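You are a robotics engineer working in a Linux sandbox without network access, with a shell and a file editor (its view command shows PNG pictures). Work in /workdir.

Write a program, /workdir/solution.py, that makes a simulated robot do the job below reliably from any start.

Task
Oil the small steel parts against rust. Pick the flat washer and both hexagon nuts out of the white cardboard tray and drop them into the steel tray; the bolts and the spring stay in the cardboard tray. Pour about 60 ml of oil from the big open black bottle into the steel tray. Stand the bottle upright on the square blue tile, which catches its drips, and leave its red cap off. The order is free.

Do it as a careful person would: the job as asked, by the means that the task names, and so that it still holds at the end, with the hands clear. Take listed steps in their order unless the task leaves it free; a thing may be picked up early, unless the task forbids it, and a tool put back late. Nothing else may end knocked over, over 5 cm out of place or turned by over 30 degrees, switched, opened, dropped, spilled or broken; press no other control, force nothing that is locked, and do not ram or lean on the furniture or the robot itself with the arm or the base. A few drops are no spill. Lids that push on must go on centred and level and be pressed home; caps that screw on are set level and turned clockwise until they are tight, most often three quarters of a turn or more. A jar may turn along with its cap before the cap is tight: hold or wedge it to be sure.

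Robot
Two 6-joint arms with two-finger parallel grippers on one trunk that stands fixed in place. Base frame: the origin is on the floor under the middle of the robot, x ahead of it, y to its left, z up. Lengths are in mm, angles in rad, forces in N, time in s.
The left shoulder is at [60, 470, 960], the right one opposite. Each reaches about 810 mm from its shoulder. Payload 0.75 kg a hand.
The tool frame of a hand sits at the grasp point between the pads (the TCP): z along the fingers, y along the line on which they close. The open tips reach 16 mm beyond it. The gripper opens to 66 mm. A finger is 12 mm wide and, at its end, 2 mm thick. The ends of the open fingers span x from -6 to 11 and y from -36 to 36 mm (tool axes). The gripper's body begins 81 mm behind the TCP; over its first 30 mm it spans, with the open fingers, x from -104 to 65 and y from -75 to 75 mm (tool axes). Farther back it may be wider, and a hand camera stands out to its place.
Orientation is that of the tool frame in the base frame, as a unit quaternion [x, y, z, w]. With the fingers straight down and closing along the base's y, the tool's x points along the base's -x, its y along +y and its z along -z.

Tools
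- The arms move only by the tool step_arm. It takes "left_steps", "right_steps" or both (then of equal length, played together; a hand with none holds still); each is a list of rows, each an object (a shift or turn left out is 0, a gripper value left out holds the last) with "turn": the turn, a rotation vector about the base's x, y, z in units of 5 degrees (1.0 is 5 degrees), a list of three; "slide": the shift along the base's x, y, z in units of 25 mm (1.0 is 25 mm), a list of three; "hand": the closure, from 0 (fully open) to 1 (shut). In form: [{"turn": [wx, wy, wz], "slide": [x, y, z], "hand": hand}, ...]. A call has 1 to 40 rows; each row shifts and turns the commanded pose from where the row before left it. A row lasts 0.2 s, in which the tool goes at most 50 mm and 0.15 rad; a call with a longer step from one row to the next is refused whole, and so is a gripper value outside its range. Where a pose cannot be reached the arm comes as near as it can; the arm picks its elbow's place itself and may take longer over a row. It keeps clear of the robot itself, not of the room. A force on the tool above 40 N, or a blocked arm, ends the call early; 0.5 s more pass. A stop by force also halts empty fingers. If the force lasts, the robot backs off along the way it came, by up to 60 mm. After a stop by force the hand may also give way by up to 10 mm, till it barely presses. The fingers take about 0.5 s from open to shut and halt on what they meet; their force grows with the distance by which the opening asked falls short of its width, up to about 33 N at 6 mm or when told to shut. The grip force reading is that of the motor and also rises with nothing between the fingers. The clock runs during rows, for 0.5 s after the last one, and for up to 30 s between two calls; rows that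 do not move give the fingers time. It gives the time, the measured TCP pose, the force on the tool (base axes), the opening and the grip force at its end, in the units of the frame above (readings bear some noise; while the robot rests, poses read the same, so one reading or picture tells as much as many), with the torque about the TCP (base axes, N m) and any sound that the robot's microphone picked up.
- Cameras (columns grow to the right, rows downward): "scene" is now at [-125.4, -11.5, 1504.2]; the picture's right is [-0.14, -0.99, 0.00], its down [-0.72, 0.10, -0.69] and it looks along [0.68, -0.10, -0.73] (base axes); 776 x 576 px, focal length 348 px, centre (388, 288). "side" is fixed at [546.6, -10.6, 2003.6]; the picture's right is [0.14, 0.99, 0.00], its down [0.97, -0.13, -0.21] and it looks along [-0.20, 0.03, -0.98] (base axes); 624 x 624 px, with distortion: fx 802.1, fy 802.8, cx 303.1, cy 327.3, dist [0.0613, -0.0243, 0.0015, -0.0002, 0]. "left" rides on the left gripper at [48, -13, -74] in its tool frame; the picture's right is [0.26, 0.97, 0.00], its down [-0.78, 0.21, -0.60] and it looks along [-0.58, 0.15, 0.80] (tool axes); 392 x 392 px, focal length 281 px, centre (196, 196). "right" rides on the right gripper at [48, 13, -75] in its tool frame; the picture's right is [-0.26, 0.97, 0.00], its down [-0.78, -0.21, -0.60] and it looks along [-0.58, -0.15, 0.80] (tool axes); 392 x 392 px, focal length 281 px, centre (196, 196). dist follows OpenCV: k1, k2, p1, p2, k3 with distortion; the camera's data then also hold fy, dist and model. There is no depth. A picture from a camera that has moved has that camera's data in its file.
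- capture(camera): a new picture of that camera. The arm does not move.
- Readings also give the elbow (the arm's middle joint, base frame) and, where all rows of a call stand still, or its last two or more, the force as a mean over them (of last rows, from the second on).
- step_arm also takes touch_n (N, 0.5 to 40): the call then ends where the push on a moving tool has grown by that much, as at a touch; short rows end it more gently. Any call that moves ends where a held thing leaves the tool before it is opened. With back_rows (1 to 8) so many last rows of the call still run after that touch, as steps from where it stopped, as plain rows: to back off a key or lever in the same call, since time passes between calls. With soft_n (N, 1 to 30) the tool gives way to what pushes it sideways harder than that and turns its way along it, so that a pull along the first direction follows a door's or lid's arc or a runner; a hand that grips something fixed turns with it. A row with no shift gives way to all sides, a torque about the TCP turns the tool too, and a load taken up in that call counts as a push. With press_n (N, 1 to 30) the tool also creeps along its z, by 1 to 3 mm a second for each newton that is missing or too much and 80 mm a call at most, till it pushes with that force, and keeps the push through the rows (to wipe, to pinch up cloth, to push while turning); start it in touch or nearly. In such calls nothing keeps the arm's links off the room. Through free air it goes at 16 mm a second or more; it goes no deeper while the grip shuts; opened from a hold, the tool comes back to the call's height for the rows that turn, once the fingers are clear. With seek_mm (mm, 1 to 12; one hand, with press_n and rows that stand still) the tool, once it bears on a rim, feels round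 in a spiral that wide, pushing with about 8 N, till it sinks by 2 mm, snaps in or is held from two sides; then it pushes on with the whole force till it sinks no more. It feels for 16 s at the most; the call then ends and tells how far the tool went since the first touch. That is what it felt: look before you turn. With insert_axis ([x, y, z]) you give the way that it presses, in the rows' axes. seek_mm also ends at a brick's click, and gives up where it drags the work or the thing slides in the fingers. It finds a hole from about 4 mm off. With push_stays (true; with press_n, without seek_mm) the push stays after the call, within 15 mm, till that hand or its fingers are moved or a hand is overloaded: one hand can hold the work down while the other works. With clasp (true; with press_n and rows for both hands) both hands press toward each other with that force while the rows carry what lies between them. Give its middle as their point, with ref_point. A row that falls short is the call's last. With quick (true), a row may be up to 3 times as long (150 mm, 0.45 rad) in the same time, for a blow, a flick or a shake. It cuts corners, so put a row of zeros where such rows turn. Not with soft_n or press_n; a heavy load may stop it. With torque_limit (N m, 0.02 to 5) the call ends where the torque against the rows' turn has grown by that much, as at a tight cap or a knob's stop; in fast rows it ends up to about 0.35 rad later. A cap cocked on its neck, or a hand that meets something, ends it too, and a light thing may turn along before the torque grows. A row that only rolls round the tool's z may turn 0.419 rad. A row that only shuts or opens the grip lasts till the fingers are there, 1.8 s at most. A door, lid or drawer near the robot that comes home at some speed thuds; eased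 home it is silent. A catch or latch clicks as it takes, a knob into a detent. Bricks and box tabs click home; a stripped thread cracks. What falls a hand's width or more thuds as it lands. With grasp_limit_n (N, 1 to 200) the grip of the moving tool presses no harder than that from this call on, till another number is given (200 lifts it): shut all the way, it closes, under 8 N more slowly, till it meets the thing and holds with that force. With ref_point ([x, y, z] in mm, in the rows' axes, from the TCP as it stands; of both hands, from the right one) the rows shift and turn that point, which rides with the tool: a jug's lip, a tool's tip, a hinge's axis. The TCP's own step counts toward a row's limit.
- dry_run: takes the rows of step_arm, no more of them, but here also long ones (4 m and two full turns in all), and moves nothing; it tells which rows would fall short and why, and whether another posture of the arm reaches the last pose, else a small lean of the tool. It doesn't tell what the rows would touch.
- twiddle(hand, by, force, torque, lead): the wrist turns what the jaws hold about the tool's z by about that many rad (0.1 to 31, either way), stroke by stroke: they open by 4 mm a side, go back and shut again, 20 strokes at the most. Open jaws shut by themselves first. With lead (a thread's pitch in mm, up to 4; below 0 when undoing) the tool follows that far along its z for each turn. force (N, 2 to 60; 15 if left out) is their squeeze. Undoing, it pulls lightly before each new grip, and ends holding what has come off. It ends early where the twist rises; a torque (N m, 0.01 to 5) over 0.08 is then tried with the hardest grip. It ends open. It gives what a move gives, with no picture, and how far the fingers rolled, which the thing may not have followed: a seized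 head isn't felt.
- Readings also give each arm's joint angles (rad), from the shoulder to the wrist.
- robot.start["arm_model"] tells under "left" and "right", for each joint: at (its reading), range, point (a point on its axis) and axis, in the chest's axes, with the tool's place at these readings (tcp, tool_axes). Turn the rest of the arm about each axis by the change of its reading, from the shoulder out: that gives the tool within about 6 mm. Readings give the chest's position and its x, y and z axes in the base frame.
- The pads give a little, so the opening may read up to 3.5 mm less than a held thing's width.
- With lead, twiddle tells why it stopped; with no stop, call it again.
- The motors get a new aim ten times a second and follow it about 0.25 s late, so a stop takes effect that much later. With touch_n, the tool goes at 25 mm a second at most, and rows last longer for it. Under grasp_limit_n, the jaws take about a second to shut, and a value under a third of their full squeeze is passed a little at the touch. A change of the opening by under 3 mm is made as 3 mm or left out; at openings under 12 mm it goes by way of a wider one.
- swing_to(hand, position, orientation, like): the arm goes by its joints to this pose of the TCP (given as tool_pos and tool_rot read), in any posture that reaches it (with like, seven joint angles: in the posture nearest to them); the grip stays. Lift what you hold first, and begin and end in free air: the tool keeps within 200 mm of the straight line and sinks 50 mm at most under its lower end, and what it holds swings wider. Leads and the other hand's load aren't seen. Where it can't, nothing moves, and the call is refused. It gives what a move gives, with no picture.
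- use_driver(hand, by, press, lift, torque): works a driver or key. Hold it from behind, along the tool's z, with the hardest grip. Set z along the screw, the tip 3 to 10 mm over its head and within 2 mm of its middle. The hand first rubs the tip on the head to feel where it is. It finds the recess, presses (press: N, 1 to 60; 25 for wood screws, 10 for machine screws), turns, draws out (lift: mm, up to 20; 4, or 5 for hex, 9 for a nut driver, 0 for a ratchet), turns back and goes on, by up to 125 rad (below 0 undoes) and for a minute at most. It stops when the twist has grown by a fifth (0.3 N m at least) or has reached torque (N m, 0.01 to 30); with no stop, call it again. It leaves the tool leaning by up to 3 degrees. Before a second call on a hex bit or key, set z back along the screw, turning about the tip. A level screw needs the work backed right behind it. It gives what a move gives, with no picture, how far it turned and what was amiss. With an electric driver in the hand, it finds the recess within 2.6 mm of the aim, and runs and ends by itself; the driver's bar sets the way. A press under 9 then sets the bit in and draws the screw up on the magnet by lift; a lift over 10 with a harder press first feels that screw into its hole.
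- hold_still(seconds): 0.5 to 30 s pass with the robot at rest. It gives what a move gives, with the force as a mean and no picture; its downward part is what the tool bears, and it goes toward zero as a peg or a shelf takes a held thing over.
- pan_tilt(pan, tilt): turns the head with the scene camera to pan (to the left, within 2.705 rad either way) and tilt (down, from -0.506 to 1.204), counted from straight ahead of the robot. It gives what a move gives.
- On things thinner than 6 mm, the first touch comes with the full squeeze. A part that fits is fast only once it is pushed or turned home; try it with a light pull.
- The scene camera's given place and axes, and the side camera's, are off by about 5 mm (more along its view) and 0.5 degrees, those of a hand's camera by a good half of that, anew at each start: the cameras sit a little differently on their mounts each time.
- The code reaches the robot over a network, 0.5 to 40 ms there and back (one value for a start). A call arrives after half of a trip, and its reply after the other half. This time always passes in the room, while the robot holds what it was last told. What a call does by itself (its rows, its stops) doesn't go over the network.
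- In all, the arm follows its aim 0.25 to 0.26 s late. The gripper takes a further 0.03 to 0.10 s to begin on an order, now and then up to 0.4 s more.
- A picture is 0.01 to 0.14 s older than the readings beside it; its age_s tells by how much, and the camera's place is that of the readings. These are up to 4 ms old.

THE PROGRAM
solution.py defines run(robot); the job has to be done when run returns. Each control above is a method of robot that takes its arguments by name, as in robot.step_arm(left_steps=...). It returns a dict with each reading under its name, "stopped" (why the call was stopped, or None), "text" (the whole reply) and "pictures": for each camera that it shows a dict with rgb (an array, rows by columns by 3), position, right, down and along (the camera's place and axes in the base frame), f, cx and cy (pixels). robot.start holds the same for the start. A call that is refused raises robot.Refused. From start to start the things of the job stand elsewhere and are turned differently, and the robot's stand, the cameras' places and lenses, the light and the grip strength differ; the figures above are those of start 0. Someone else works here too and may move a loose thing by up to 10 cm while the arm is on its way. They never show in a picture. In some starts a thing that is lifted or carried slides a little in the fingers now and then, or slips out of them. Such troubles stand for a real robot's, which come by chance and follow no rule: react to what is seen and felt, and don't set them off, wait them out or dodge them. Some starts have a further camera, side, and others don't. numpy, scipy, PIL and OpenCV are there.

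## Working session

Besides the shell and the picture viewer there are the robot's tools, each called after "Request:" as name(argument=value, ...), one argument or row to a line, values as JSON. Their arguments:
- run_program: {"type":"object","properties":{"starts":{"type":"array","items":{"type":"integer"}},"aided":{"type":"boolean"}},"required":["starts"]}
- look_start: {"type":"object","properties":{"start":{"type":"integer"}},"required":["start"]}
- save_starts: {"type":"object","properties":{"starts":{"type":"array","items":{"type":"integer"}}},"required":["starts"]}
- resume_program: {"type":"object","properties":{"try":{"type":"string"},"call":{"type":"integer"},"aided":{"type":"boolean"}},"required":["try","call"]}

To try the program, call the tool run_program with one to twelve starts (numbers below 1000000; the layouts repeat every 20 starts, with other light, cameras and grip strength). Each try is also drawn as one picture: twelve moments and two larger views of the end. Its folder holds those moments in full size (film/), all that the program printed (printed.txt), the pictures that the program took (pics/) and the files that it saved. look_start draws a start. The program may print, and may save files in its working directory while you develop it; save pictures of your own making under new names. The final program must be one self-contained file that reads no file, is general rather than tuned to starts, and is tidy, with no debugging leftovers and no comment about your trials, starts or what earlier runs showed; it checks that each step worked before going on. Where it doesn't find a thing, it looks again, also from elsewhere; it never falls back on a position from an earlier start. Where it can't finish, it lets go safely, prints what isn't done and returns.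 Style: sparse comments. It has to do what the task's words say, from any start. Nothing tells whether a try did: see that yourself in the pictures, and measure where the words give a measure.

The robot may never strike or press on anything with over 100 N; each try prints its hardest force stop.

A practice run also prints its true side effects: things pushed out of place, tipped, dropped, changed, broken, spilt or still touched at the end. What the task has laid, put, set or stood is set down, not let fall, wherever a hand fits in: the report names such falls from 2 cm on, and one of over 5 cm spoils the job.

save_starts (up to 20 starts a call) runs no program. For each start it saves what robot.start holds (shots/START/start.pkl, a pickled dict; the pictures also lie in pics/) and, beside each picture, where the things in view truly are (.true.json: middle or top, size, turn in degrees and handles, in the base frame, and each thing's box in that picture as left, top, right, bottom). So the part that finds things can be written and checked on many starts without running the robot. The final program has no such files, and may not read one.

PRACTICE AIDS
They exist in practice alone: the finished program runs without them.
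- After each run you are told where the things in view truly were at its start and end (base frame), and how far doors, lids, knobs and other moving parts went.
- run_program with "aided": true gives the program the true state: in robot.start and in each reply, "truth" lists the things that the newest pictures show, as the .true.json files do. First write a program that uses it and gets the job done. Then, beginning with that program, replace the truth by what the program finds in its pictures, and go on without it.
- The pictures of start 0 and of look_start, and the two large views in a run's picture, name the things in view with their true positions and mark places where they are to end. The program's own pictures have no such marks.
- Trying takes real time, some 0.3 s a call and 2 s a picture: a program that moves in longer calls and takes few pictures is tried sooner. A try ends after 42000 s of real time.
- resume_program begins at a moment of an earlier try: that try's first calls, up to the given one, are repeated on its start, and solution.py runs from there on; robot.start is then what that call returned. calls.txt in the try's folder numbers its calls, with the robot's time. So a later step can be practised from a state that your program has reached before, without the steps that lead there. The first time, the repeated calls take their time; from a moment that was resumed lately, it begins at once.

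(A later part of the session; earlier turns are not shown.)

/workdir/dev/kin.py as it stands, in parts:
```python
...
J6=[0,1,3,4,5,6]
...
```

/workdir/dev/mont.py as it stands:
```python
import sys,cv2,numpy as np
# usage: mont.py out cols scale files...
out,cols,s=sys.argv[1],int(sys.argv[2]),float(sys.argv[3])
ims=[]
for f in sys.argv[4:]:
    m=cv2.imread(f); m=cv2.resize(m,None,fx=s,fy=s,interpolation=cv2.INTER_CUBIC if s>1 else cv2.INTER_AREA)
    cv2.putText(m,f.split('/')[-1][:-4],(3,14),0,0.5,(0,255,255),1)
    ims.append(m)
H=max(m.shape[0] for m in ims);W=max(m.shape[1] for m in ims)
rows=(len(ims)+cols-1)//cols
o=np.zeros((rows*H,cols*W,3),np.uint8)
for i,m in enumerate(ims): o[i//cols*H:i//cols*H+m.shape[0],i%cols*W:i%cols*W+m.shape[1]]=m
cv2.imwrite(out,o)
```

Request:
run_program(
  starts=[2,14,7],
  aided=true,
)

```text
start 2: the program ran to its end; ended at 156 s after 90 calls; force stops 0; side effects: none; picture: runs/005_start2/film.png
truly, at the start (base frame, mm): M10 washer middle [320.0, 129.0, 915.0], turned -83.0 degrees; steel parts tray middle [490.0, 80.0, 973.0], turned 180.0 degrees; M10 nut middle [297.0, 51.0, 918.0], turned -85.0 degrees; M10 nut middle [313.0, 159.0, 918.0], turned -86.0 degrees; motor oil bottle middle [479.0, -160.0, 1021.0], turned -139.0 degrees; wall tile middle [306.0, -177.0, 914.0], turned -177.0 degrees; front catch of the bit case middle [367.0, 338.0, 1166.0], turned to -0.0 degrees (shut 0.0, open 80.0); bit case middle [450.0, 374.0, 1052.0], turned -90.0 degrees; oil filter middle [350.0, 590.0, 945.0], turned -180.0 degrees; bit case lid middle [450.0, 309.0, 1033.0], turned to -0.0 degrees (shut 0.0, open 88.0); rear catch of the bit case middle [533.0, 338.0, 1166.0], turned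 to -0.0 degrees (shut 0.0, open 80.0); planter trough middle [548.0, -470.0, 985.0], turned -90.0 degrees; threadlock bottle middle [350.0, 700.0, 945.0], turned -180.0 degrees; lid middle [400.0, 260.0, 921.0], turned -180.0 degrees; brake pad middle [470.0, 647.0, 915.0], turned -180.0 degrees; M8 x 40 bolt middle [287.0, 143.0, 921.0], turned -80.0 degrees
truly, at the end (base frame, mm): M10 washer middle [320.0, 129.0, 915.0], turned -83.0 degrees; steel parts tray middle [490.0, 80.0, 973.0], turned 180.0 degrees; M10 nut middle [297.0, 51.0, 918.0], turned -85.0 degrees; M10 nut middle [313.0, 159.0, 918.0], turned -86.0 degrees; motor oil bottle middle [479.0, -160.0, 1021.0], turned -139.0 degrees; wall tile middle [306.0, -177.0, 914.0], turned -177.0 degrees; M8 x 40 bolt middle [287.0, 143.0, 921.0], turned -80.0 degrees; M8 x 40 bolt middle [295.0, 89.0, 921.0], turned -80.0 degrees; 30 mm spring middle [319.0, 93.0, 921.0], turned -88.0 degrees; cardboard parts tray middle [330.0, 80.0, 930.0], turned -84.0 degrees; front catch of the bit case middle [367.0, 338.0, 1166.0], turned to -0.0 degrees (shut 0.0, open 80.0); M6 x 20 bolt middle [299.0, 20.0, 920.0], turned -81.0 degrees; M8 x 30 bolt middle [453.0, 129.0, 962.0], turned 177.0 degrees; bit case lid middle [450.0, 309.0, 1033.0], turned to -0.0 degrees (shut 0.0, open 88.0); 42 mm ball bearing middle [497.0, 113.0, 961.0], turned 177.0 degrees; bit case middle [450.0, 374.0, 1052.0], turned -90.0 degrees
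truly, parts that move: front catch of the bit case turns from 0 (shut) to 80 (open) degrees: -0 at the start, -0 to -0 on the way, -0 at the end; bit case lid turns from 0 (shut) to 88 (open) degrees: -0 at the start, -0 to -0 on the way, -0 at the end; rear catch of the bit case turns from 0 (shut) to 80 (open) degrees: -0 at the start, -0 to -0 on the way, -0 at the end; far bench drawer slides from 0 (shut) to 416 (open) mm: 0 at the start, 0 to 0 on the way, 0 at the end
.0 l p=[ 243.5  108.6 1105.6] -cmd=[-1.4  1.4 -4.2] [ 0.8 -0.2  0.1] F=[-4.8 11.2 -8.8] w=66.0 g=0.1 
[ -8.  -0. -12.  17.  -1. -13.] [ 1.1 -0.1  1.6  0.   1.2  1.2]
p9       t=107.0 l p=[ 209.5   78.9 1093.6] -cmd=[-0.8  1.3 -2.8] [ 0.5 -0.1  0.4] F=[-2.2 15.9 -9.5] w=66.0 g=0.1 
[ -3.  -0. -10.   6.  -1. -12.] [ 1.3  0.1  1.4 -0.3  1.5  1.1]
p10      t=111.1 l p=[ 325.2  152.4 1174.1] -cmd=[-1.  -1.3 -1.6] [0.3 0.9 0.1] F=[-11.5  14.9 -17.3] w=66.0 g=0.0 
[  2. -10.  11. -12. -12.  -5.] [ 1.   0.2  0.9 -0.2  1.9 -1.2]
p11      t=113.7 l p=[ 284.4  194.1 1200.4] -cmd=[ 1.7 -5.1 -6.3] [1.2 1.8 0.1] F=[  6.5 -11.2  12.2] w=66.0 g=0.0 
[  7. -32.  21. -18. -23.   5.] [ 1.  -0.2  1.4 -0.3  1.5 -1.8]
p12      t=119.5 l p=[ 211.4   77.2 1155.9] -cmd=[-0.1  2.1 -3.4] [ 1.1 -0.3  0.2] F=[-2.7 12.7 -8.8] w=66.0 g=0.1 
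[ -5.  -2.  -5.  16. -11.  -4.] [ 1.2 -0.   1.3 -0.1  1.4  1.2]
p13      t=124.1 l p=[ 273.6  141.4 1150.3] -cmd=[-2.1 -0.3 -2.3] [ 0.   0.6 -0.2] F=[ -7.4  13.7 -10.6] w=66.0 g=0.0 
[  0.   2.  -9. -11.   2.  -0.] [ 1.1  0.1  1.2 -0.3  1.8 -1. ]
p14      t=126.0 l p=[ 304.6  146.4 1076.7] -cmd=[-0.8 -3.5 -9.4] [ 1.4  1.3 -0. ] F=[  7.  -14.1   5.9] w=66.0 g=0.0 
[ -3. -28.   8.  -9. -13.   1.] [ 1.  -0.1  1.6 -0.2  1.3 -1.5]
p15      t=132.4 l p=[ 179.4  175.5 1215.3] -cmd=[ 3.6 -3.9 -5.8] [1.7 0.  0.6] F=[ 2.9 -3.4  0.6] w=66.0 g=0.1 
[-13. -20.   6.  29.  -5. -19.] [ 1.  -0.5  1.6  0.3  1.3  1.4]
p16      t=134.8 l p=[ 310.5   43.1 1143.7] -cmd=[-1.8 -1.8 -3.7] [ 1.3  0.2 -0.3] F=[-14.6  19.8 -17.6] w=66.0 g=0.0 
[-11. -21.  24.  12. -25.  -4.] [1.  0.4 0.7 0.2 1.8 1.9]
p17      t=138.4 l p=[ 223.5   80.9 1075.3] -cmd=[  0.2  -2.3 -11. ] [1.4 0.5 0.5] F=[  5.8 -12.7   4.2] w=66.0 g=0.1 
[ -3. -23.  -5.   5.   1. -13.] [ 1.2  0.   1.5 -0.   1.3  0.7]
p18      t=141.8 l p=[ 296.4  124.8 1096.6] -cmd=[-2.2  1.  -2.7] [ 0.3  0.6 -0.1] F=[-5.8  7.6 -6. ] w=66.0 g=0.0 
[ 0.  2. -9. -7. -1. -0.] [ 0.9  0.1  1.3  0.1  1.6 -1. ]
p19      t=147.3 l p=[ 304.1    8.3 1125.9] -cmd=[-0.   1.2 -4.6] [1.5 0.  0.2] F=[-10.9  20.4 -14.7] w=66.0 g=0.1 
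[ -5. -10.   6.  15. -18.  -5.] [1.  0.4 0.8 0.1 1.6 1.8]
p20      t=153.3 l p=[ 205.   113.8 1204.8] -cmd=[  1.3  -8.5 -12.1] [1.7 0.6 0. ] F=[ 0.1  2.8 -9.4] w=66.0 g=0.1 
[  1. -36.   6.  -6.  -2.  -1.] [ 1.4  0.2  0.8 -0.4  2.1 -0.7]
p21      t=155.8 l p=[ 276.   168.2 1087.3] -cmd=[-1.5 -2.7 -6.4] [ 1.1  1.  -0.2] F=[  3.8 -10.8   5.5] w=66.0 g=0.2 
[ -1. -18.   4. -14.  -9.   9.] [ 1.1 -0.3  1.9 -0.4  1.  -1.2]

start 14: the program ran to its end; ended at 158 s after 90 calls; force stops 0; side effects: none; picture: runs/005_start14/film.png
truly, at the start (base frame, mm): M10 washer middle [320.0, 129.0, 915.0], turned -83.0 degrees; steel parts tray middle [490.0, 80.0, 973.0], turned 180.0 degrees; M10 nut middle [297.0, 51.0, 918.0], turned -85.0 degrees; M10 nut middle [313.0, 159.0, 918.0], turned -86.0 degrees; motor oil bottle middle [575.0, -184.0, 1021.0], turned 13.0 degrees; wall tile middle [347.0, -263.0, 914.0], turned 169.0 degrees; front catch of the bit case middle [367.0, 338.0, 1166.0], turned to -0.0 degrees (shut 0.0, open 80.0); bit case middle [450.0, 374.0, 1052.0], turned -90.0 degrees; oil filter middle [350.0, 590.0, 945.0], turned -180.0 degrees; bit case lid middle [450.0, 309.0, 1033.0], turned to -0.0 degrees (shut 0.0, open 88.0); rear catch of the bit case middle [533.0, 338.0, 1166.0], turned to -0.0 degrees (shut 0.0, open 80.0); planter trough middle [548.0, -470.0, 985.0], turned -90.0 degrees; threadlock bottle middle [350.0, 700.0, 945.0], turned -180.0 degrees; lid middle [400.0, 260.0, 921.0], turned -180.0 degrees; brake pad middle [470.0, 647.0, 915.0], turned -180.0 degrees; M8 x 40 bolt middle [287.0, 143.0, 921.0], turned -80.0 degrees
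truly, at the end (base frame, mm): M10 washer middle [320.0, 129.0, 915.0], turned -83.0 degrees; steel parts tray middle [490.0, 80.0, 973.0], turned 180.0 degrees; M10 nut middle [297.0, 51.0, 918.0], turned -85.0 degrees; M10 nut middle [313.0, 159.0, 918.0], turned -86.0 degrees; motor oil bottle middle [575.0, -184.0, 1021.0], turned 13.0 degrees; wall tile middle [347.0, -263.0, 914.0], turned 169.0 degrees; M8 x 40 bolt middle [287.0, 143.0, 921.0], turned -80.0 degrees; front catch of the bit case middle [367.0, 338.0, 1166.0], turned to -0.0 degrees (shut 0.0, open 80.0); M8 x 40 bolt middle [295.0, 89.0, 921.0], turned -80.0 degrees; 30 mm spring middle [319.0, 93.0, 921.0], turned -88.0 degrees; cardboard parts tray middle [330.0, 80.0, 930.0], turned -84.0 degrees; bit case lid middle [450.0, 309.0, 1033.0], turned to -0.0 degrees (shut 0.0, open 88.0); M8 x 30 bolt middle [453.0, 129.0, 962.0], turned 177.0 degrees; lid middle [400.0, 260.0, 921.0], turned -180.0 degrees; M6 x 20 bolt middle [299.0, 20.0, 920.0], turned -81.0 degrees; 42 mm ball bearing middle [497.0, 113.0, 961.0], turned 177.0 degrees
truly, parts that move: front catch of the bit case turns from 0 (shut) to 80 (open) degrees: -0 at the start, -0 to -0 on the way, -0 at the end; bit case lid turns from 0 (shut) to 88 (open) degrees: -0 at the start, -0 to -0 on the way, -0 at the end; rear catch of the bit case turns from 0 (shut) to 80 (open) degrees: -0 at the start, -0 to -0 on the way, -0 at the end; far bench drawer slides from 0 (shut) to 416 (open) mm: 0 at the start, 0 to 0 on the way, 0 at the end
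.5  154.5 1173.8] -cmd=[-0.7  0.8 -1.8] [-0.2  0.8 -0.1] F=[-12.6  15.9 -17.7] w=66.0 g=0.0 
[  6.   4.  -9. -13.   2.   2.] [ 0.9  0.2  0.9 -0.2  1.9 -1.2]
p9       t=106.5 l p=[ 286.2  195.1 1199.4] -cmd=[ 3.5 -4.1 -7.2] [1.3 1.8 0.1] F=[  7.4 -12.2  12.6] w=66.0 g=0.0 
[ 11. -32.  18. -17. -18.   7.] [ 1.  -0.2  1.4 -0.3  1.5 -1.8]
p10      t=112.3 l p=[ 210.7   77.1 1157. ] -cmd=[-0.8  2.  -2.2] [ 0.6 -0.5  0.1] F=[-2.7  9.2 -5. ] w=66.0 g=0.0 
[-7.  2. -9. 12. -2. -4.] [ 1.2 -0.   1.3 -0.1  1.4  1.2]
p11      t=116.9 l p=[ 273.8  141.7 1150.4] -cmd=[-1.9  0.  -2.1] [-0.1  0.8 -0.4] F=[ -6.7  13.9 -13.1] w=66.0 g=0.1 
[  1.   2.  -8. -13.   1.   4.] [ 1.1  0.1  1.2 -0.3  1.8 -1. ]
p12      t=118.9 l p=[ 306.1  148.4 1074.5] -cmd=[  0.7  -1.5 -11.5] [ 1.4  1.7 -0.2] F=[  7.8 -15.4   7. ] w=66.0 g=0.1 
[  3. -26.   1. -11.  -7.   8.] [ 1.  -0.1  1.6 -0.2  1.3 -1.5]
p13      t=125.3 l p=[ 178.8  175.3 1216.2] -cmd=[ 3.  -4.1 -4.8] [1.5 0.1 0.6] F=[ 4.6 -6.9  5.4] w=66.0 g=0.1 
[-12. -23.  12.  23.  -7. -20.] [ 1.  -0.5  1.6  0.3  1.3  1.4]
p14      t=127.7 l p=[ 312.3   43.8 1143.8] -cmd=[ 0.  -1.1 -3.5] [ 1.3 -0.1 -0.3] F=[-13.9  19.3 -15.6] w=66.0 g=0.0 
[ -7. -24.  31.  12. -26.  -0.] [1.  0.4 0.7 0.2 1.8 1.9]
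p15      t=131.3 l p=[ 223.9   79.7 1075.4] -cmd=[  0.6  -3.5 -10.8] [1.6 0.2 0.4] F=[  7.1 -16.2   5.7] w=66.0 g=0.1 
[ -8. -30.   5.  11.  -5. -16.] [ 1.2  0.   1.5 -0.   1.3  0.7]
p16      t=134.7 l p=[ 296.9  124.7 1095.9] -cmd=[-1.7  0.9 -3.3] [ 0.1  0.8 -0. ] F=[-11.   13.5 -11.1] w=66.0 g=0.1 
[  1.   2. -13.  -9.   2.  -0.] [ 0.9  0.1  1.3  0.1  1.6 -1. ]
p17      t=140.3 l p=[ 304.3    8.8 1126.6] -cmd=[ 0.2  1.7 -3.8] [ 1.4 -0.1  0.1] F=[-11.8  22.3 -16.2] w=66.0 g=0.1 
[ -3.  -7.   5.  13. -17.  -4.] [1.  0.4 0.8 0.1 1.6 1.8]
p18      t=146.3 l p=[ 206.1  112.6 1203.1] -cmd=[  2.4  -9.7 -13.7] [ 1.7  0.9 -0.2] F=[ 1.7 -5.1 -4.9] w=66.0 g=0.1 
[  6. -39.   9. -11.  -1.   3.] [ 1.4  0.2  0.8 -0.4  2.1 -0.7]
p19      t=148.9 l p=[ 276.8  168.1 1087.5] -cmd=[-0.7 -2.8 -6.1] [ 1.3  1.4 -0.3] F=[  4.9 -14.1   6.7] w=66.0 g=0.0 
[ -1. -23.  12. -18. -17.  13.] [ 1.1 -0.3  1.9 -0.4  1.  -1.2]
p20      t=154.1 l p=[ 247.6  132.9 1204.4] -cmd=[-0.8  0.1 -1.7] [ 0.1 -0.2  0. ] F=[-11.5  11.9 -17.1] w=66.0 g=0.2 
[ -4.   4. -11.   6.   5.   0.] [0.9 0.1 1.  0.4 1.9 0.4]
p21      t=157.5 l p=[ 286.8  172.3 1105.5] -cmd=[ 1.8 -3.2 -8.9] [1.1 1.7 0.1] F=[ 10.9 -12.    9.9] w=66.0 g=0.0 
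[  4. -29.   7. -11.  -9.   1.] [ 0.9 -0.1  1.5 -0.   1.5 -0.8]

start 7: the program ran to its end; ended at 160 s after 90 calls; force stops 0; side effects: none; picture: runs/005_start7/film.png
truly, at the start (base frame, mm): M10 washer middle [320.0, 129.0, 915.0], turned -83.0 degrees; steel parts tray middle [490.0, 80.0, 973.0], turned 180.0 degrees; M10 nut middle [297.0, 51.0, 918.0], turned -85.0 degrees; M10 nut middle [313.0, 159.0, 918.0], turned -86.0 degrees; motor oil bottle middle [550.0, -181.0, 1021.0], turned -67.0 degrees; wall tile middle [325.0, -144.0, 914.0], turned 73.0 degrees; front catch of the bit case middle [367.0, 338.0, 1166.0], turned to -0.0 degrees (shut 0.0, open 80.0); bit case middle [450.0, 374.0, 1052.0], turned -90.0 degrees; oil filter middle [350.0, 590.0, 945.0], turned -180.0 degrees; bit case lid middle [450.0, 309.0, 1033.0], turned to -0.0 degrees (shut 0.0, open 88.0); rear catch of the bit case middle [533.0, 338.0, 1166.0], turned to -0.0 degrees (shut 0.0, open 80.0); planter trough middle [548.0, -470.0, 985.0], turned -90.0 degrees; threadlock bottle middle [350.0, 700.0, 945.0], turned -180.0 degrees; lid middle [400.0, 260.0, 921.0], turned -180.0 degrees; brake pad middle [470.0, 647.0, 915.0], turned -180.0 degrees; M8 x 40 bolt middle [287.0, 143.0, 921.0], turned -80.0 degrees
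truly, at the end (base frame, mm): M10 washer middle [320.0, 129.0, 915.0], turned -83.0 degrees; steel parts tray middle [490.0, 80.0, 973.0], turned 180.0 degrees; M10 nut middle [297.0, 51.0, 918.0], turned -85.0 degrees; M10 nut middle [313.0, 159.0, 918.0], turned -86.0 degrees; motor oil bottle middle [550.0, -181.0, 1021.0], turned -67.0 degrees; wall tile middle [325.0, -144.0, 914.0], turned 73.0 degrees; M8 x 40 bolt middle [287.0, 143.0, 921.0], turned -80.0 degrees; M8 x 40 bolt middle [295.0, 89.0, 921.0], turned -80.0 degrees; 30 mm spring middle [319.0, 93.0, 921.0], turned -88.0 degrees; cardboard parts tray middle [330.0, 80.0, 930.0], turned -84.0 degrees; M6 x 20 bolt middle [299.0, 20.0, 920.0], turned -81.0 degrees; M8 x 30 bolt middle [453.0, 129.0, 962.0], turned 177.0 degrees; front catch of the bit case middle [367.0, 338.0, 1166.0], turned to -0.0 degrees (shut 0.0, open 80.0); 42 mm ball bearing middle [497.0, 113.0, 961.0], turned 177.0 degrees; lid middle [400.0, 260.0, 921.0], turned -180.0 degrees; bit case lid middle [450.0, 309.0, 1033.0], turned to -0.0 degrees (shut 0.0, open 88.0)
truly, parts that move: front catch of the bit case turns from 0 (shut) to 80 (open) degrees: -0 at the start, -0 to -0 on the way, -0 at the end; bit case lid turns from 0 (shut) to 88 (open) degrees: -0 at the start, -0 to -0 on the way, -0 at the end; rear catch of the bit case turns from 0 (shut) to 80 (open) degrees: -0 at the start, -0 to -0 on the way, -0 at the end; far bench drawer slides from 0 (shut) to 416 (open) mm: 0 at the start, 0 to 0 on the way, 0 at the end
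=[ 199.6  101.5 1162.3] -cmd=[ 1.1 -4.2 -7.8] [2.1 0.1 0.4] F=[  3.  -13.4  10.2] w=66.0 g=0.1 
[ -8. -29.  14.  15. -17.  -8.] [ 1.2 -0.1  1.4 -0.1  1.4  1.5]
p9       t=119.1 l p=[ 322.4   95.3 1091.6] -cmd=[-2.5  1.9 -2.7] [1.2 0.2 0.1] F=[-10.    9.8  -6. ] w=66.0 g=0.0 
[ -8.   1.  -6.  17.  -8. -12.] [0.8 0.2 1.3 0.4 1.4 1. ]
p10      t=121.2 l p=[ 233.3  139.8 1101.9] -cmd=[ 2.8  0.3 -7.6] [1.3 0.7 0.8] F=[10.  -9.1  7.5] w=66.0 g=0.1 
[  2. -16.  -2.  13.  -1. -17.] [ 0.9 -0.3  1.9  0.5  1.   0.5]
p11      t=123.2 l p=[ 244.3  109.8 1107.3] -cmd=[-0.9  2.9 -2.1] [ 0.7 -0.3  0.4] F=[-3.9 11.8 -9.1] w=66.0 g=0.1 
[ -7.   5. -10.  17.  -2. -12.] [ 1.1 -0.1  1.6  0.   1.2  1.2]
p12      t=125.2 l p=[ 210.    80.5 1093.4] -cmd=[-0.6  3.2 -2.6] [ 0.6 -0.1  0.4] F=[ -2.3  15.7 -10. ] w=66.0 g=0.1 
[ -2.   6. -16.   5.   0.  -7.] [ 1.3  0.1  1.4 -0.3  1.5  1.1]
p13      t=129.4 l p=[ 326.1  152.5 1173.5] -cmd=[-0.4 -0.9 -1.8] [ 0.1  0.6 -0.1] F=[-11.9  14.5 -16.6] w=66.0 g=0.1 
[  2.  -7.   5. -10.  -8.   1.] [ 0.9  0.2  0.9 -0.2  1.9 -1.2]
p14      t=131.9 l p=[ 286.4  194.  1201. ] -cmd=[ 3.4 -4.9 -5.3] [1.2 1.7 0.2] F=[  6.1 -11.8  11.8] w=66.0 g=0.0 
[ 10. -36.  29. -17. -24.   9.] [ 1.  -0.2  1.4 -0.3  1.5 -1.8]
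p15      t=137.7 l p=[ 212.5   78.5 1156.5] -cmd=[ 0.7  3.7 -2.4] [ 1.3 -0.5  0.1] F=[-3.1  9.8 -6. ] w=66.0 g=0.1 
[ -2.   0.  -5.  14. -12.   2.] [ 1.2 -0.   1.3 -0.1  1.4  1.2]
p16      t=142.3 l p=[ 273.6  142.7 1150.7] -cmd=[-2.4  1.3 -1.5] [-0.   0.6 -0.2] F=[ -7.5  13.7 -14.2] w=66.0 g=0.0 
[  0.   6. -10. -13.   1.   1.] [ 1.1  0.1  1.2 -0.3  1.8 -1. ]
p17      t=144.2 l p=[ 306.2  148.7 1076.5] -cmd=[ 0.5 -0.9 -9.2] [ 1.1  1.7 -0.1] F=[  7.6 -14.1   7.7] w=66.0 g=0.0 
[  7. -23.   3. -18. -11.  13.] [ 1.  -0.1  1.6 -0.2  1.3 -1.5]
p18      t=150.7 l p=[ 178.   176.7 1215.8] -cmd=[ 1.9 -2.4 -4.9] [1.5 0.1 0.6] F=[ 3.  -5.5  3. ] w=66.0 g=0.1 
[-14. -15.   5.  25.  -6. -19.] [ 1.  -0.5  1.6  0.3  1.3  1.4]
p19      t=153.1 l p=[ 313.6   43.3 1144.2] -cmd=[ 1.  -1.3 -2.8] [ 1.1  0.2 -0.4] F=[-16.   20.7 -18.2] w=66.0 g=0.1 
[ -2. -28.  37.   8. -30.   2.] [1.  0.4 0.7 0.2 1.8 1.9]
p20      t=156.6 l p=[ 224.1   80.2 1074.8] -cmd=[  0.5  -2.7 -11.1] [1.7 0.5 0.4] F=[  6.7 -15.7   7.3] w=66.0 g=0.0 
[ -4. -27.   2.   5.  -5. -11.] [ 1.2  0.   1.5 -0.   1.3  0.7]
p21      t=160.0 l p=[ 296.4  124.6 1096.3] -cmd=[-2.5  1.1 -2.6] [0.3 0.6 0.1] F=[-10.1  12.6 -10. ] w=66.0 g=0.1 
[ -0.   3. -13.  -7.   2.  -5.] [ 0.9  0.1  1.3  0.1  1.6 -1. ]
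```

```bash
cd /workdir
cd runs/005_start2/pics; python3 /workdir/dev/mont.py /workdir/v/m.png 6 0.75 $(ls 0*_right.png | sed -n 2,13p) $(ls 0*_left.png | sed -n 2,13p)
```

```text
(no output)
```

View /workdir/v/m.png

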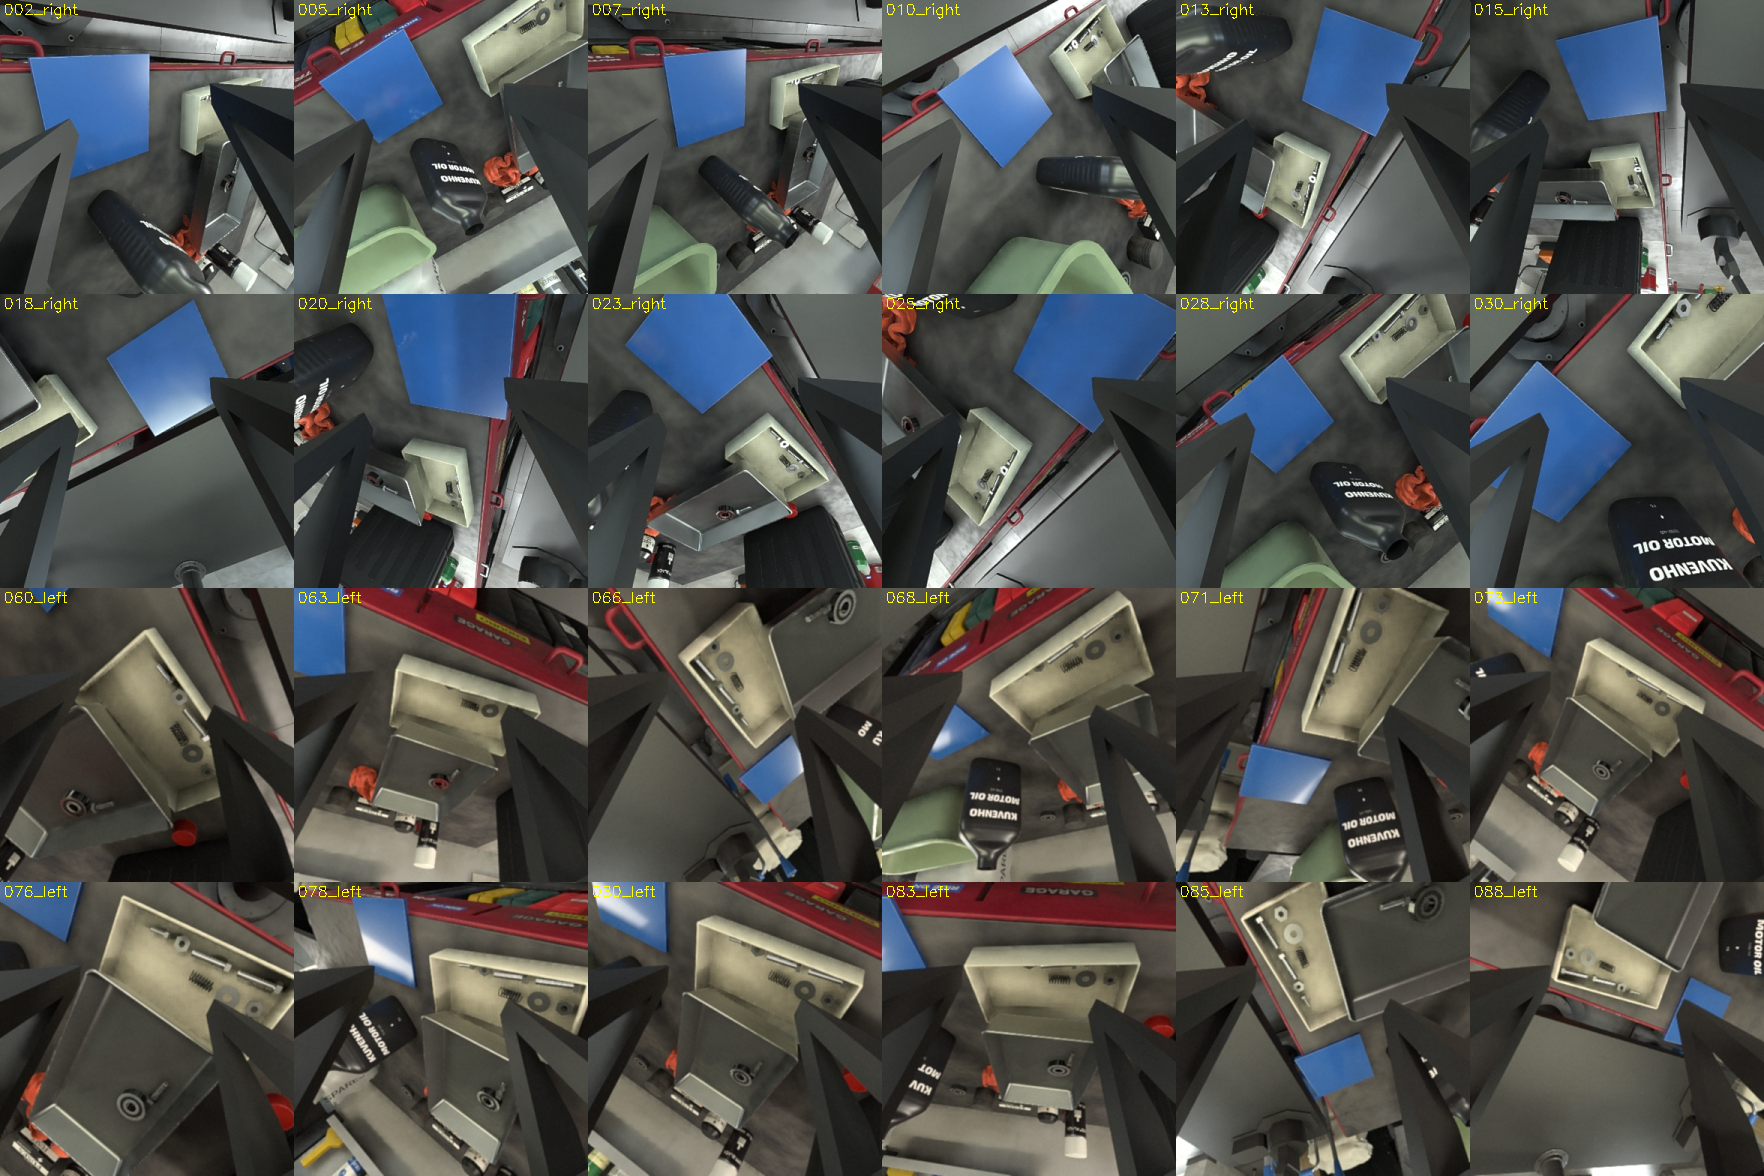

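```bash
cd /workdir; cat > dev/edge.py <<'E'
import numpy as np, cv2
from scipy.spatial.transform import Rotation as Rot
from scipy.optimize import least_squares
from scipy.ndimage import map_coordinates, gaussian_filter1d
def box(c,l,w,yaw,z0,z1):
    a=np.radians(yaw);u=np.array([np.cos(a),np.sin(a)]);v=np.array([-u[1],u[0]])
    return np.array([[*(np.array(c[:2])+i*l/2*u+j*w/2*v),z] for z in(z0,z1) for i,j in((1,1),(-1,1),(-1,-1),(1,-1))])
def sil(B,C,step=6):
    cen=B.mean(0); out=[]
    face=[(C-(B[i]+B[(i+1)%4])/2)[:2]@((B[i]+B[(i+1)%4])/2-cen)[:2]>0 for i in range(4)]
    E=[(i,(i+1)%4) if face[i] else (4+i,4+(i+1)%4) for i in range(4)]+[(i,i+4) for i in range(4) if face[i]!=face[i-1]]
    P=[];D=[]
    for a,b in E:
        L=np.linalg.norm(B[b]-B[a]); n=int((L-6)/step)
        if n<1: continue
        t=np.linspace(4/L,1-4/L,n)[:,None]
        P.append(B[a]+t*(B[b]-B[a]));D.append(np.tile((B[b]-B[a])/L,(n,1)))
    return np.vstack(P),np.vstack(D),cen
def proj(C,A,f,c,P):
    q=(P-C)@A.T
    return q[...,:2]/np.maximum(q[...,2:],1)*f+c
FING=np.array([[x,y,z] for z,xs,ys in((16,(-5,7),(0,2)),(-48,(-23,36),(5,24)),(-66,(-26,39),(6,25))) for x in xs for y in ys],float)
def finger_mask(pic,p,R,w,grow=14):
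    m=np.zeros(pic['rgb'].shape[:2],np.uint8)
    A=np.array([pic['right'],pic['down'],pic['along']])
    for s in(-1,1):
        V=FING*[1,s,1]+[0,s*w/2,0]
        V=np.vstack([a+(b-a)*t for a in V for b in V for t in(0,.25,.5)])
        P=p+V@R.T; P=P[(P-pic['position'])@A[2]>4]
        uv=proj(pic['position'],A,pic['f'],[pic['cx'],pic['cy']],P)
        cv2.fillConvexPoly(m,cv2.convexHull(np.int32(uv)),1)
    return cv2.dilate(m,np.ones((2*grow+1,)*2,np.uint8))>0
def hidden(P,C,B):
    u=B[0]-B[1];v=B[0]-B[3];w=B[4]-B[0];M=np.array([u/(u@u),v/(v@v),w/(w@w)]);o=B[2]
    a=(C-o)@M.T;b=(P-o)@M.T;d=b-a
    t0=(0-a)/d;t1=(1-a)/d
    return np.maximum(np.minimum(t0,t1).max(1),0)<np.minimum(np.maximum(t0,t1).min(1),1)
def chans(rgb):
    g=rgb.astype(np.float32)
    return {'tile':g[...,2]+0.0*g[...,1],'card':g[...,1]}
def measure(pic,C,A,objs,occ,mask,rng,ch):
    f=pic['f'];c=np.array([pic['cx'],pic['cy']])-0.5;H,W=mask.shape
    out=[]
    for name,B in objs.items():
        P,D,cen=sil(B,C,4)
        ok=((P-C)@A[2]>30)
        for o in occ: ok&=~hidden(P,C,o)
        uv=proj(C,A,f,c,P);t=proj(C,A,f,c,P+D)-uv;t/=np.linalg.norm(t,axis=1)[:,None]+1e-9
        n=t[:,::-1]*[1,-1]
        n*=np.sign(((uv-proj(C,A,f,c,P+(cen-P)*0.02))*n).sum(1))[:,None]
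        ok&=(uv>3).all(1)&(uv<[W-4,H-4]).all(1)
        ui=np.clip(np.int32(uv),0,[W-1,H-1]); ok&=~mask[ui[:,1],ui[:,0]]
        P,uv,n,t=P[ok],uv[ok],n[ok],t[ok]
        if not len(P): continue
        s=np.arange(-rng-2,rng+2.01,0.25)
        pr=0
        for k in(-1,0,1):
            xy=uv[:,None]+s[None,:,None]*n[:,None]+k*t[:,None]
            pr=pr+map_coordinates(ch[name],[xy[...,1],xy[...,0]],order=1,mode='nearest')/3
        g=-gaussian_filter1d(pr,3,axis=1,order=1)*4
        g=g[:,8:-8];s=s[8:-8]
        k=g.argmax(1);st=g.max(1);ok=(st>6)&(k>0)&(k<len(s)-1)
        out.append((P[ok],(uv+s[k][:,None]*n)[ok],n[ok],np.full(ok.sum(),name)))
    return [np.concatenate(a) for a in zip(*out)]
def coarse(pic,C,A,objs,occ,mask,ch):
    f=pic['f'];c=np.array([pic['cx'],pic['cy']])-0.5;H,W=mask.shape
    best=(-1,None)
    G={k:[cv2.Sobel(cv2.GaussianBlur(np.sqrt(v),(0,0),2.5),-1,*d)*~mask for d in((1,0),(0,1))] for k,v in ch.items()}
    S={}
    for name,B in objs.items():
        P,D,cen=sil(B,C,8);ok=(P-C)@A[2]>30
        for o in occ: ok&=~hidden(P,C,o)
        uv=proj(C,A,f,c,P);t=proj(C,A,f,c,P+D)-uv;t/=np.linalg.norm(t,axis=1)[:,None]+1e-9
        n=t[:,::-1]*[1,-1];n*=np.sign(((uv-proj(C,A,f,c,P+(cen-P)*0.02))*n).sum(1))[:,None]
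        S[name]=(P[ok],n[ok])
    g=np.radians(np.arange(-12,12.1,0.6));r=np.radians(np.arange(-6,6.1,2))
    V=np.stack(np.meshgrid(g,g,r),-1).reshape(-1,3);Q=Rot.from_rotvec(V).as_matrix()@A
    sc=0
    for name,(P,n) in S.items():
        q=np.einsum('kij,nj->kni',Q,P-C);uv=q[...,:2]/np.maximum(q[...,2:],1)*f+c
        ins=(uv>0).all(-1)&(uv<[W-1,H-1]).all(-1);ui=np.clip(np.int32(uv+.5),0,[W-1,H-1])
        v=-(G[name][0][ui[...,1],ui[...,0]]*n[:,0]+G[name][1][ui[...,1],ui[...,0]]*n[:,1])
        sc=sc+(np.clip(v,-3,4)*ins).sum(1)
    return Q[sc.argmax()]
def fit(pic,objs,occ,mask):
    C0=np.array(pic['position'],float);A0=Rot.from_matrix(np.array([pic['right'],pic['down'],pic['along']])).as_matrix()
    ch=chans(pic['rgb']);f=pic['f'];c=np.array([pic['cx'],pic['cy']])-0.5
    A=coarse(pic,C0,A0,objs,occ,mask,ch);C=C0
    x=np.r_[0,0,0,Rot.from_matrix(A@A0.T).as_rotvec()*100]
    un=lambda x:(C0+x[:3],Rot.from_rotvec(x[3:]/100).as_matrix()@A0)
    for rng in(14,10,6,3,2):
        P,uv,n,nm=measure(pic,*un(x),objs,occ,mask,rng,ch)
        r=least_squares(lambda x:np.r_[((proj(*un(x),f,c,P)-uv)*n).sum(1),x[:3]/100],x,loss='cauchy',f_scale=rng/5)
        x=r.x
    res=r.fun[:-3]
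    cov=np.linalg.inv(r.jac.T@r.jac)*0.3**2
    return un(x),(P,uv,n,nm,res),np.sqrt(np.diag(cov))
E
cat > dev/a3.py <<'E'
import pickle,sys
sys.path.insert(0,'dev')
from edge import *
from kin import *
np.set_printoptions(precision=1,suppress=True,linewidth=200)
TILE={2:(306,-177,-177),14:(347,-263,169),7:(325,-144,73)}
D={}
for s in (2,14,7):
    log=pickle.load(open(f'runs/005_start{s}/log.pkl','rb'))
    t=TILE[s]
    objs={'tile':box(t,150,150,t[2],910,918),'card':box((330,80),200,110,-84,910,950)}
    occ=[box((490,80),276,176,0,949,999)]
    ims=[];D[s]=[]
    for (ta,L),(tb,Cp) in zip(log,log[1:]):
        if not tb.startswith('cap'): continue
        h=list(Cp['pictures'])[0];pic=Cp['pictures'][h]
        p=np.array(L[h+'_tool_pos']);R=Rot.from_quat(L[h+'_tool_rot']).as_matrix()
        mask=finger_mask(pic,p,R,66,8)
        try: (C,A),(P,uv,n,nm,res),sd=fit(pic,objs,occ,mask)
        except Exception as e: print(e);continue
        A0=np.array([pic['right'],pic['down'],pic['along']])
        dR=A.T@A0; tp=C+dR@(p-pic['position'])
        D[s].append(dict(h=h,q=np.array(L[h+'_joint angles'])[J6],p=p,R=R,C0=pic['position'],A0=A0,C=C,A=A,P=P,uv=uv,n=n,nm=nm,res=res,sd=sd))
        if s==2: print(h[0],len(P),'med%.2f'%np.median(abs(res)),'dTCP',tp-p,'dR',np.degrees(Rot.from_matrix(dR).as_rotvec()),'sd',sd[:3],D[s][-1]['q'])
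        m=np.ascontiguousarray(pic['rgb'][...,::-1]);m[mask]=m[mask]//2+[40,0,0]
        for a,r in zip(uv,res): cv2.circle(m,tuple(np.int32(a+.5)),1,(0,255,0) if abs(r)<0.7 else (0,0,255),-1)
        ims.append(m)
    if s==2: cv2.imwrite('v/m.png',np.vstack([np.hstack(ims[k:k+4]) for k in(0,22)]))
pickle.dump(D,open('dev/cal.pkl','wb'))
E
python3 dev/a3.py
```

```text
r 166 med0.20 dTCP [ 1.4  2.2 -8.3] dR [-6.  -2.5  3.7] sd [0.5 0.3 0.4] [ 0.3 -0.3  1.9  0.8  1.5  0. ]
r 191 med0.01 dTCP [ 3.3  6.  -4. ] dR [-2.8 -7.   0.9] sd [0.7 0.4 0.5] [ 1.2 -0.2  1.3  0.   1.6  1.4]
r 224 med0.21 dTCP [ 3.5 -1.1 -4.9] dR [-6.2 -1.   2.1] sd [0.9 0.4 0.7] [ 0.1 -0.5  1.8  0.8  1.8 -0. ]
r 232 med0.16 dTCP [  1.7   1.7 -13.8] dR [-5.8 -1.   3. ] sd [1.1 0.2 0.4] [-0.  -0.3  1.8  1.   1.8  0.4]
r 241 med0.22 dTCP [3.6 3.4 2.7] dR [-3.3 -5.5  1.4] sd [1.  0.3 0.4] [ 1.2 -0.3  1.5 -0.4  1.7 -1. ]
r 253 med0.20 dTCP [ 9.2 -0.9  0.6] dR [-4.9 -2.9  1.7] sd [0.9 0.2 0.5] [ 0.7 -0.4  1.6  0.1  1.7 -0.9]
r 159 med0.02 dTCP [2.2 0.  0.5] dR [-3.5 -3.3  0.1] sd [1.1 0.9 0.2] [ 1.   0.4  0.7 -0.2  2.1 -2. ]
r 200 med0.23 dTCP [4.9 5.9 7.6] dR [-3.8 -5.4  2.9] sd [0.6 0.3 0.7] [ 1.2 -0.4  2.  -0.3  1.3 -0.4]
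r 225 med0.19 dTCP [ 3.7  4.8 -3.9] dR [-3.7 -4.7  1.6] sd [1.2 0.3 0.5] [ 0.9 -0.   1.2  0.1  1.9 -0.2]
r 177 med0.23 dTCP [2.6 6.4 5.1] dR [-3.  -6.1  2.6] sd [0.8 0.3 0.4] [ 1.3 -0.2  1.7 -0.5  1.5 -1. ]
r 196 med0.02 dTCP [ 7.4  3.4 -8.8] dR [-3.8 -5.4  1.2] sd [2.3 0.4 1.2] [ 0.8 -0.2  1.3  0.4  1.7  1.3]
r 140 med0.01 dTCP [  3.6   4.1 -10.9] dR [-4.2 -6.5  3.1] sd [1.8 0.7 0.7] [0.9 0.1 1.5 0.4 1.4 1.4]
r 215 med0.01 dTCP [6.  2.3 3.6] dR [-3.3 -5.   1.2] sd [1.3 0.5 0.4] [ 1.2 -0.3  1.5 -0.4  1.7 -1.3]
r 254 med0.23 dTCP [-0.9  4.   0.8] dR [-2.8 -5.3  0.6] sd [1.3 0.4 0.6] [ 1.3 -0.1  1.2 -0.4  2.  -0.9]
r 142 med0.18 dTCP [ 5.4  3.6 -5. ] dR [-4.6 -3.4  2.4] sd [1.3 0.3 0.2] [ 0.7  0.   1.3  0.2  1.7 -0.3]
r 215 med0.19 dTCP [-2.7 -6.4 -5.4] dR [-5.5 -3.3  2. ] sd [1.4 0.2 0.3] [ 0.4 -0.2  1.6  0.3  1.7 -1.6]
r 236 med0.02 dTCP [ 2.   6.3 -6.5] dR [-3.8 -3.7  1.2] sd [1.2 0.3 0.3] [ 0.8  0.2  1.   0.3  2.2 -0.3]
r 184 med0.23 dTCP [-2.9  7.3  3.8] dR [-2.4 -5.7  1.9] sd [0.9 0.4 0.8] [ 1.4  0.4  1.  -0.6  1.9 -0.5]
r 183 med0.17 dTCP [7.7 2.2 0.4] dR [-4.8 -4.7  2.3] sd [0.3 0.3 0.5] [ 0.8 -0.7  2.1  0.2  1.3  0.1]
r 173 med0.05 dTCP [5.3 8.8 1.7] dR [-2.4 -5.6  2.4] sd [0.4 0.2 0.4] [ 1.3  0.   1.4 -0.3  1.8  0.3]
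r 253 med0.23 dTCP [2.2 2.8 6. ] dR [-4.3 -5.8  1.3] sd [0.3 0.2 0.5] [ 1.1 -0.7  2.  -0.   1.4 -0.1]
r 164 med0.01 dTCP [-1.8  7.4 -9.7] dR [-5.4 -7.4  2. ] sd [0.6 0.4 0.6] [ 0.8 -0.7  2.2  0.5  0.9  1.3]
l 76 med0.17 dTCP [-16.8  -9.3  -2.6] dR [-0.3 -4.5 -3.3] sd [2.4 0.3 1.4] [ 1.1  0.4  1.1 -0.   1.5  1.9]
l 112 med0.02 dTCP [-14.9 -12.7  -3.2] dR [ 0.6 -1.3 -3.6] sd [1.2 0.6 0.9] [ 1.4  0.4  0.9 -0.2  1.8  1.5]
l 173 med0.13 dTCP [-8.4 -3.9  4.9] dR [-0.7 -0.2 -4.2] sd [1.  0.2 0.5] [ 1.1 -0.3  1.7 -0.4  1.4 -1.1]
l 146 med0.08 dTCP [-11.1  -4.6   2.4] dR [-1.6 -0.4 -4.4] sd [1.2 0.8 0.7] [ 1.3  0.2  1.2 -0.2  1.7  0.5]
l 192 med0.03 dTCP [-6.6 -4.6  3.4] dR [-2.3  0.3 -4.2] sd [0.5 0.2 0.3] [ 1.2  0.2  1.2 -0.1  1.8 -0.2]
l 148 med0.11 dTCP [-13.8  -4.6   3.6] dR [-1.5 -1.9 -3.9] sd [1.4 0.4 1. ] [ 1.3 -0.1  1.4 -0.1  1.4  1.6]
l 112 med0.03 dTCP [-0.5 -9.  30.9] dR [ 1.8 -1.2 -2.7] sd [0.9 0.4 0.3] [0.8 0.2 1.3 0.4 1.4 1.1]
l 164 med0.08 dTCP [-4.8 -0.2  8.4] dR [-2.4 -3.  -1.6] sd [0.4 0.2 0.6] [ 0.9 -0.3  1.9  0.4  1.   0.6]
l 146 med0.03 dTCP [-9.9 -3.3  7.9] dR [-1.6 -1.8 -3.1] sd [0.9 0.3 0.5] [ 1.1 -0.1  1.6  0.   1.2  1.2]
l 112 med0.02 dTCP [-17.2 -16.1   0.3] dR [ 1.6 -1.8 -2.6] sd [0.7 0.8 0.6] [ 1.3  0.1  1.4 -0.3  1.5  1.1]
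l 197 med0.16 dTCP [-3.6 -3.8  4. ] dR [-2.  -0.3 -4.6] sd [0.8 0.3 0.3] [ 0.9  0.2  0.9 -0.2  1.9 -1.2]
l 150 med0.14 dTCP [ -4.6 -16.   13.6] dR [ 1.6 -0.4 -4.4] sd [1.1 0.8 0.6] [ 1.  -0.2  1.4 -0.3  1.6 -1.8]
l 140 med0.10 dTCP [-9.9 -3.5  5.4] dR [-1.7 -1.1 -3.7] sd [0.7 0.3 0.4] [ 1.2 -0.   1.3 -0.1  1.4  1.2]
l 190 med0.04 dTCP [-5.9 -4.5  3.1] dR [-1.5  0.4 -4.6] sd [0.8 0.2 0.4] [ 1.1  0.1  1.2 -0.3  1.8 -1. ]
l 98 med0.20 dTCP [ -3.3 -13.1  12.6] dR [ 1.7  0.1 -4.4] sd [1.1 0.5 0.6] [ 1.  -0.   1.6 -0.2  1.3 -1.5]
l 169 med0.05 dTCP [-10.4  -1.4   9.2] dR [-2.1 -2.6 -2.7] sd [0.8 0.4 0.9] [ 1.  -0.5  1.6  0.2  1.3  1.4]
l 97 med0.04 dTCP [-10.7  -9.2   3.7] dR [-1.3 -2.6 -3.7] sd [3.2 0.6 0.7] [1.  0.5 0.7 0.2 1.8 1.9]
l 117 med0.02 dTCP [-20.9 -13.5  14. ] dR [ 2.1 -2.7 -1.6] sd [0.6 0.5 0.9] [ 1.2  0.   1.5 -0.   1.3  0.7]
l 152 med0.07 dTCP [-4.  -4.7  3.3] dR [-3.  -0.9 -3.7] sd [0.4 0.3 0.6] [ 0.9  0.1  1.3  0.1  1.6 -1. ]
l 100 med0.01 dTCP [-15.6  -7.3   2.6] dR [-1.2 -3.8 -3.2] sd [1.9 0.5 0.8] [1.  0.4 0.8 0.1 1.6 1.8]
l 185 med0.12 dTCP [-6.8 -4.6 -3.5] dR [-1.4  0.3 -5.1] sd [1.  0.4 1.2] [ 1.4  0.2  0.8 -0.4  2.1 -0.7]
l 141 med0.05 dTCP [-6.9 -2.9  6.3] dR [-0.5 -0.5 -3.5] sd [0.5 0.2 0.4] [ 1.1 -0.3  1.9 -0.4  1.  -1.2]
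```

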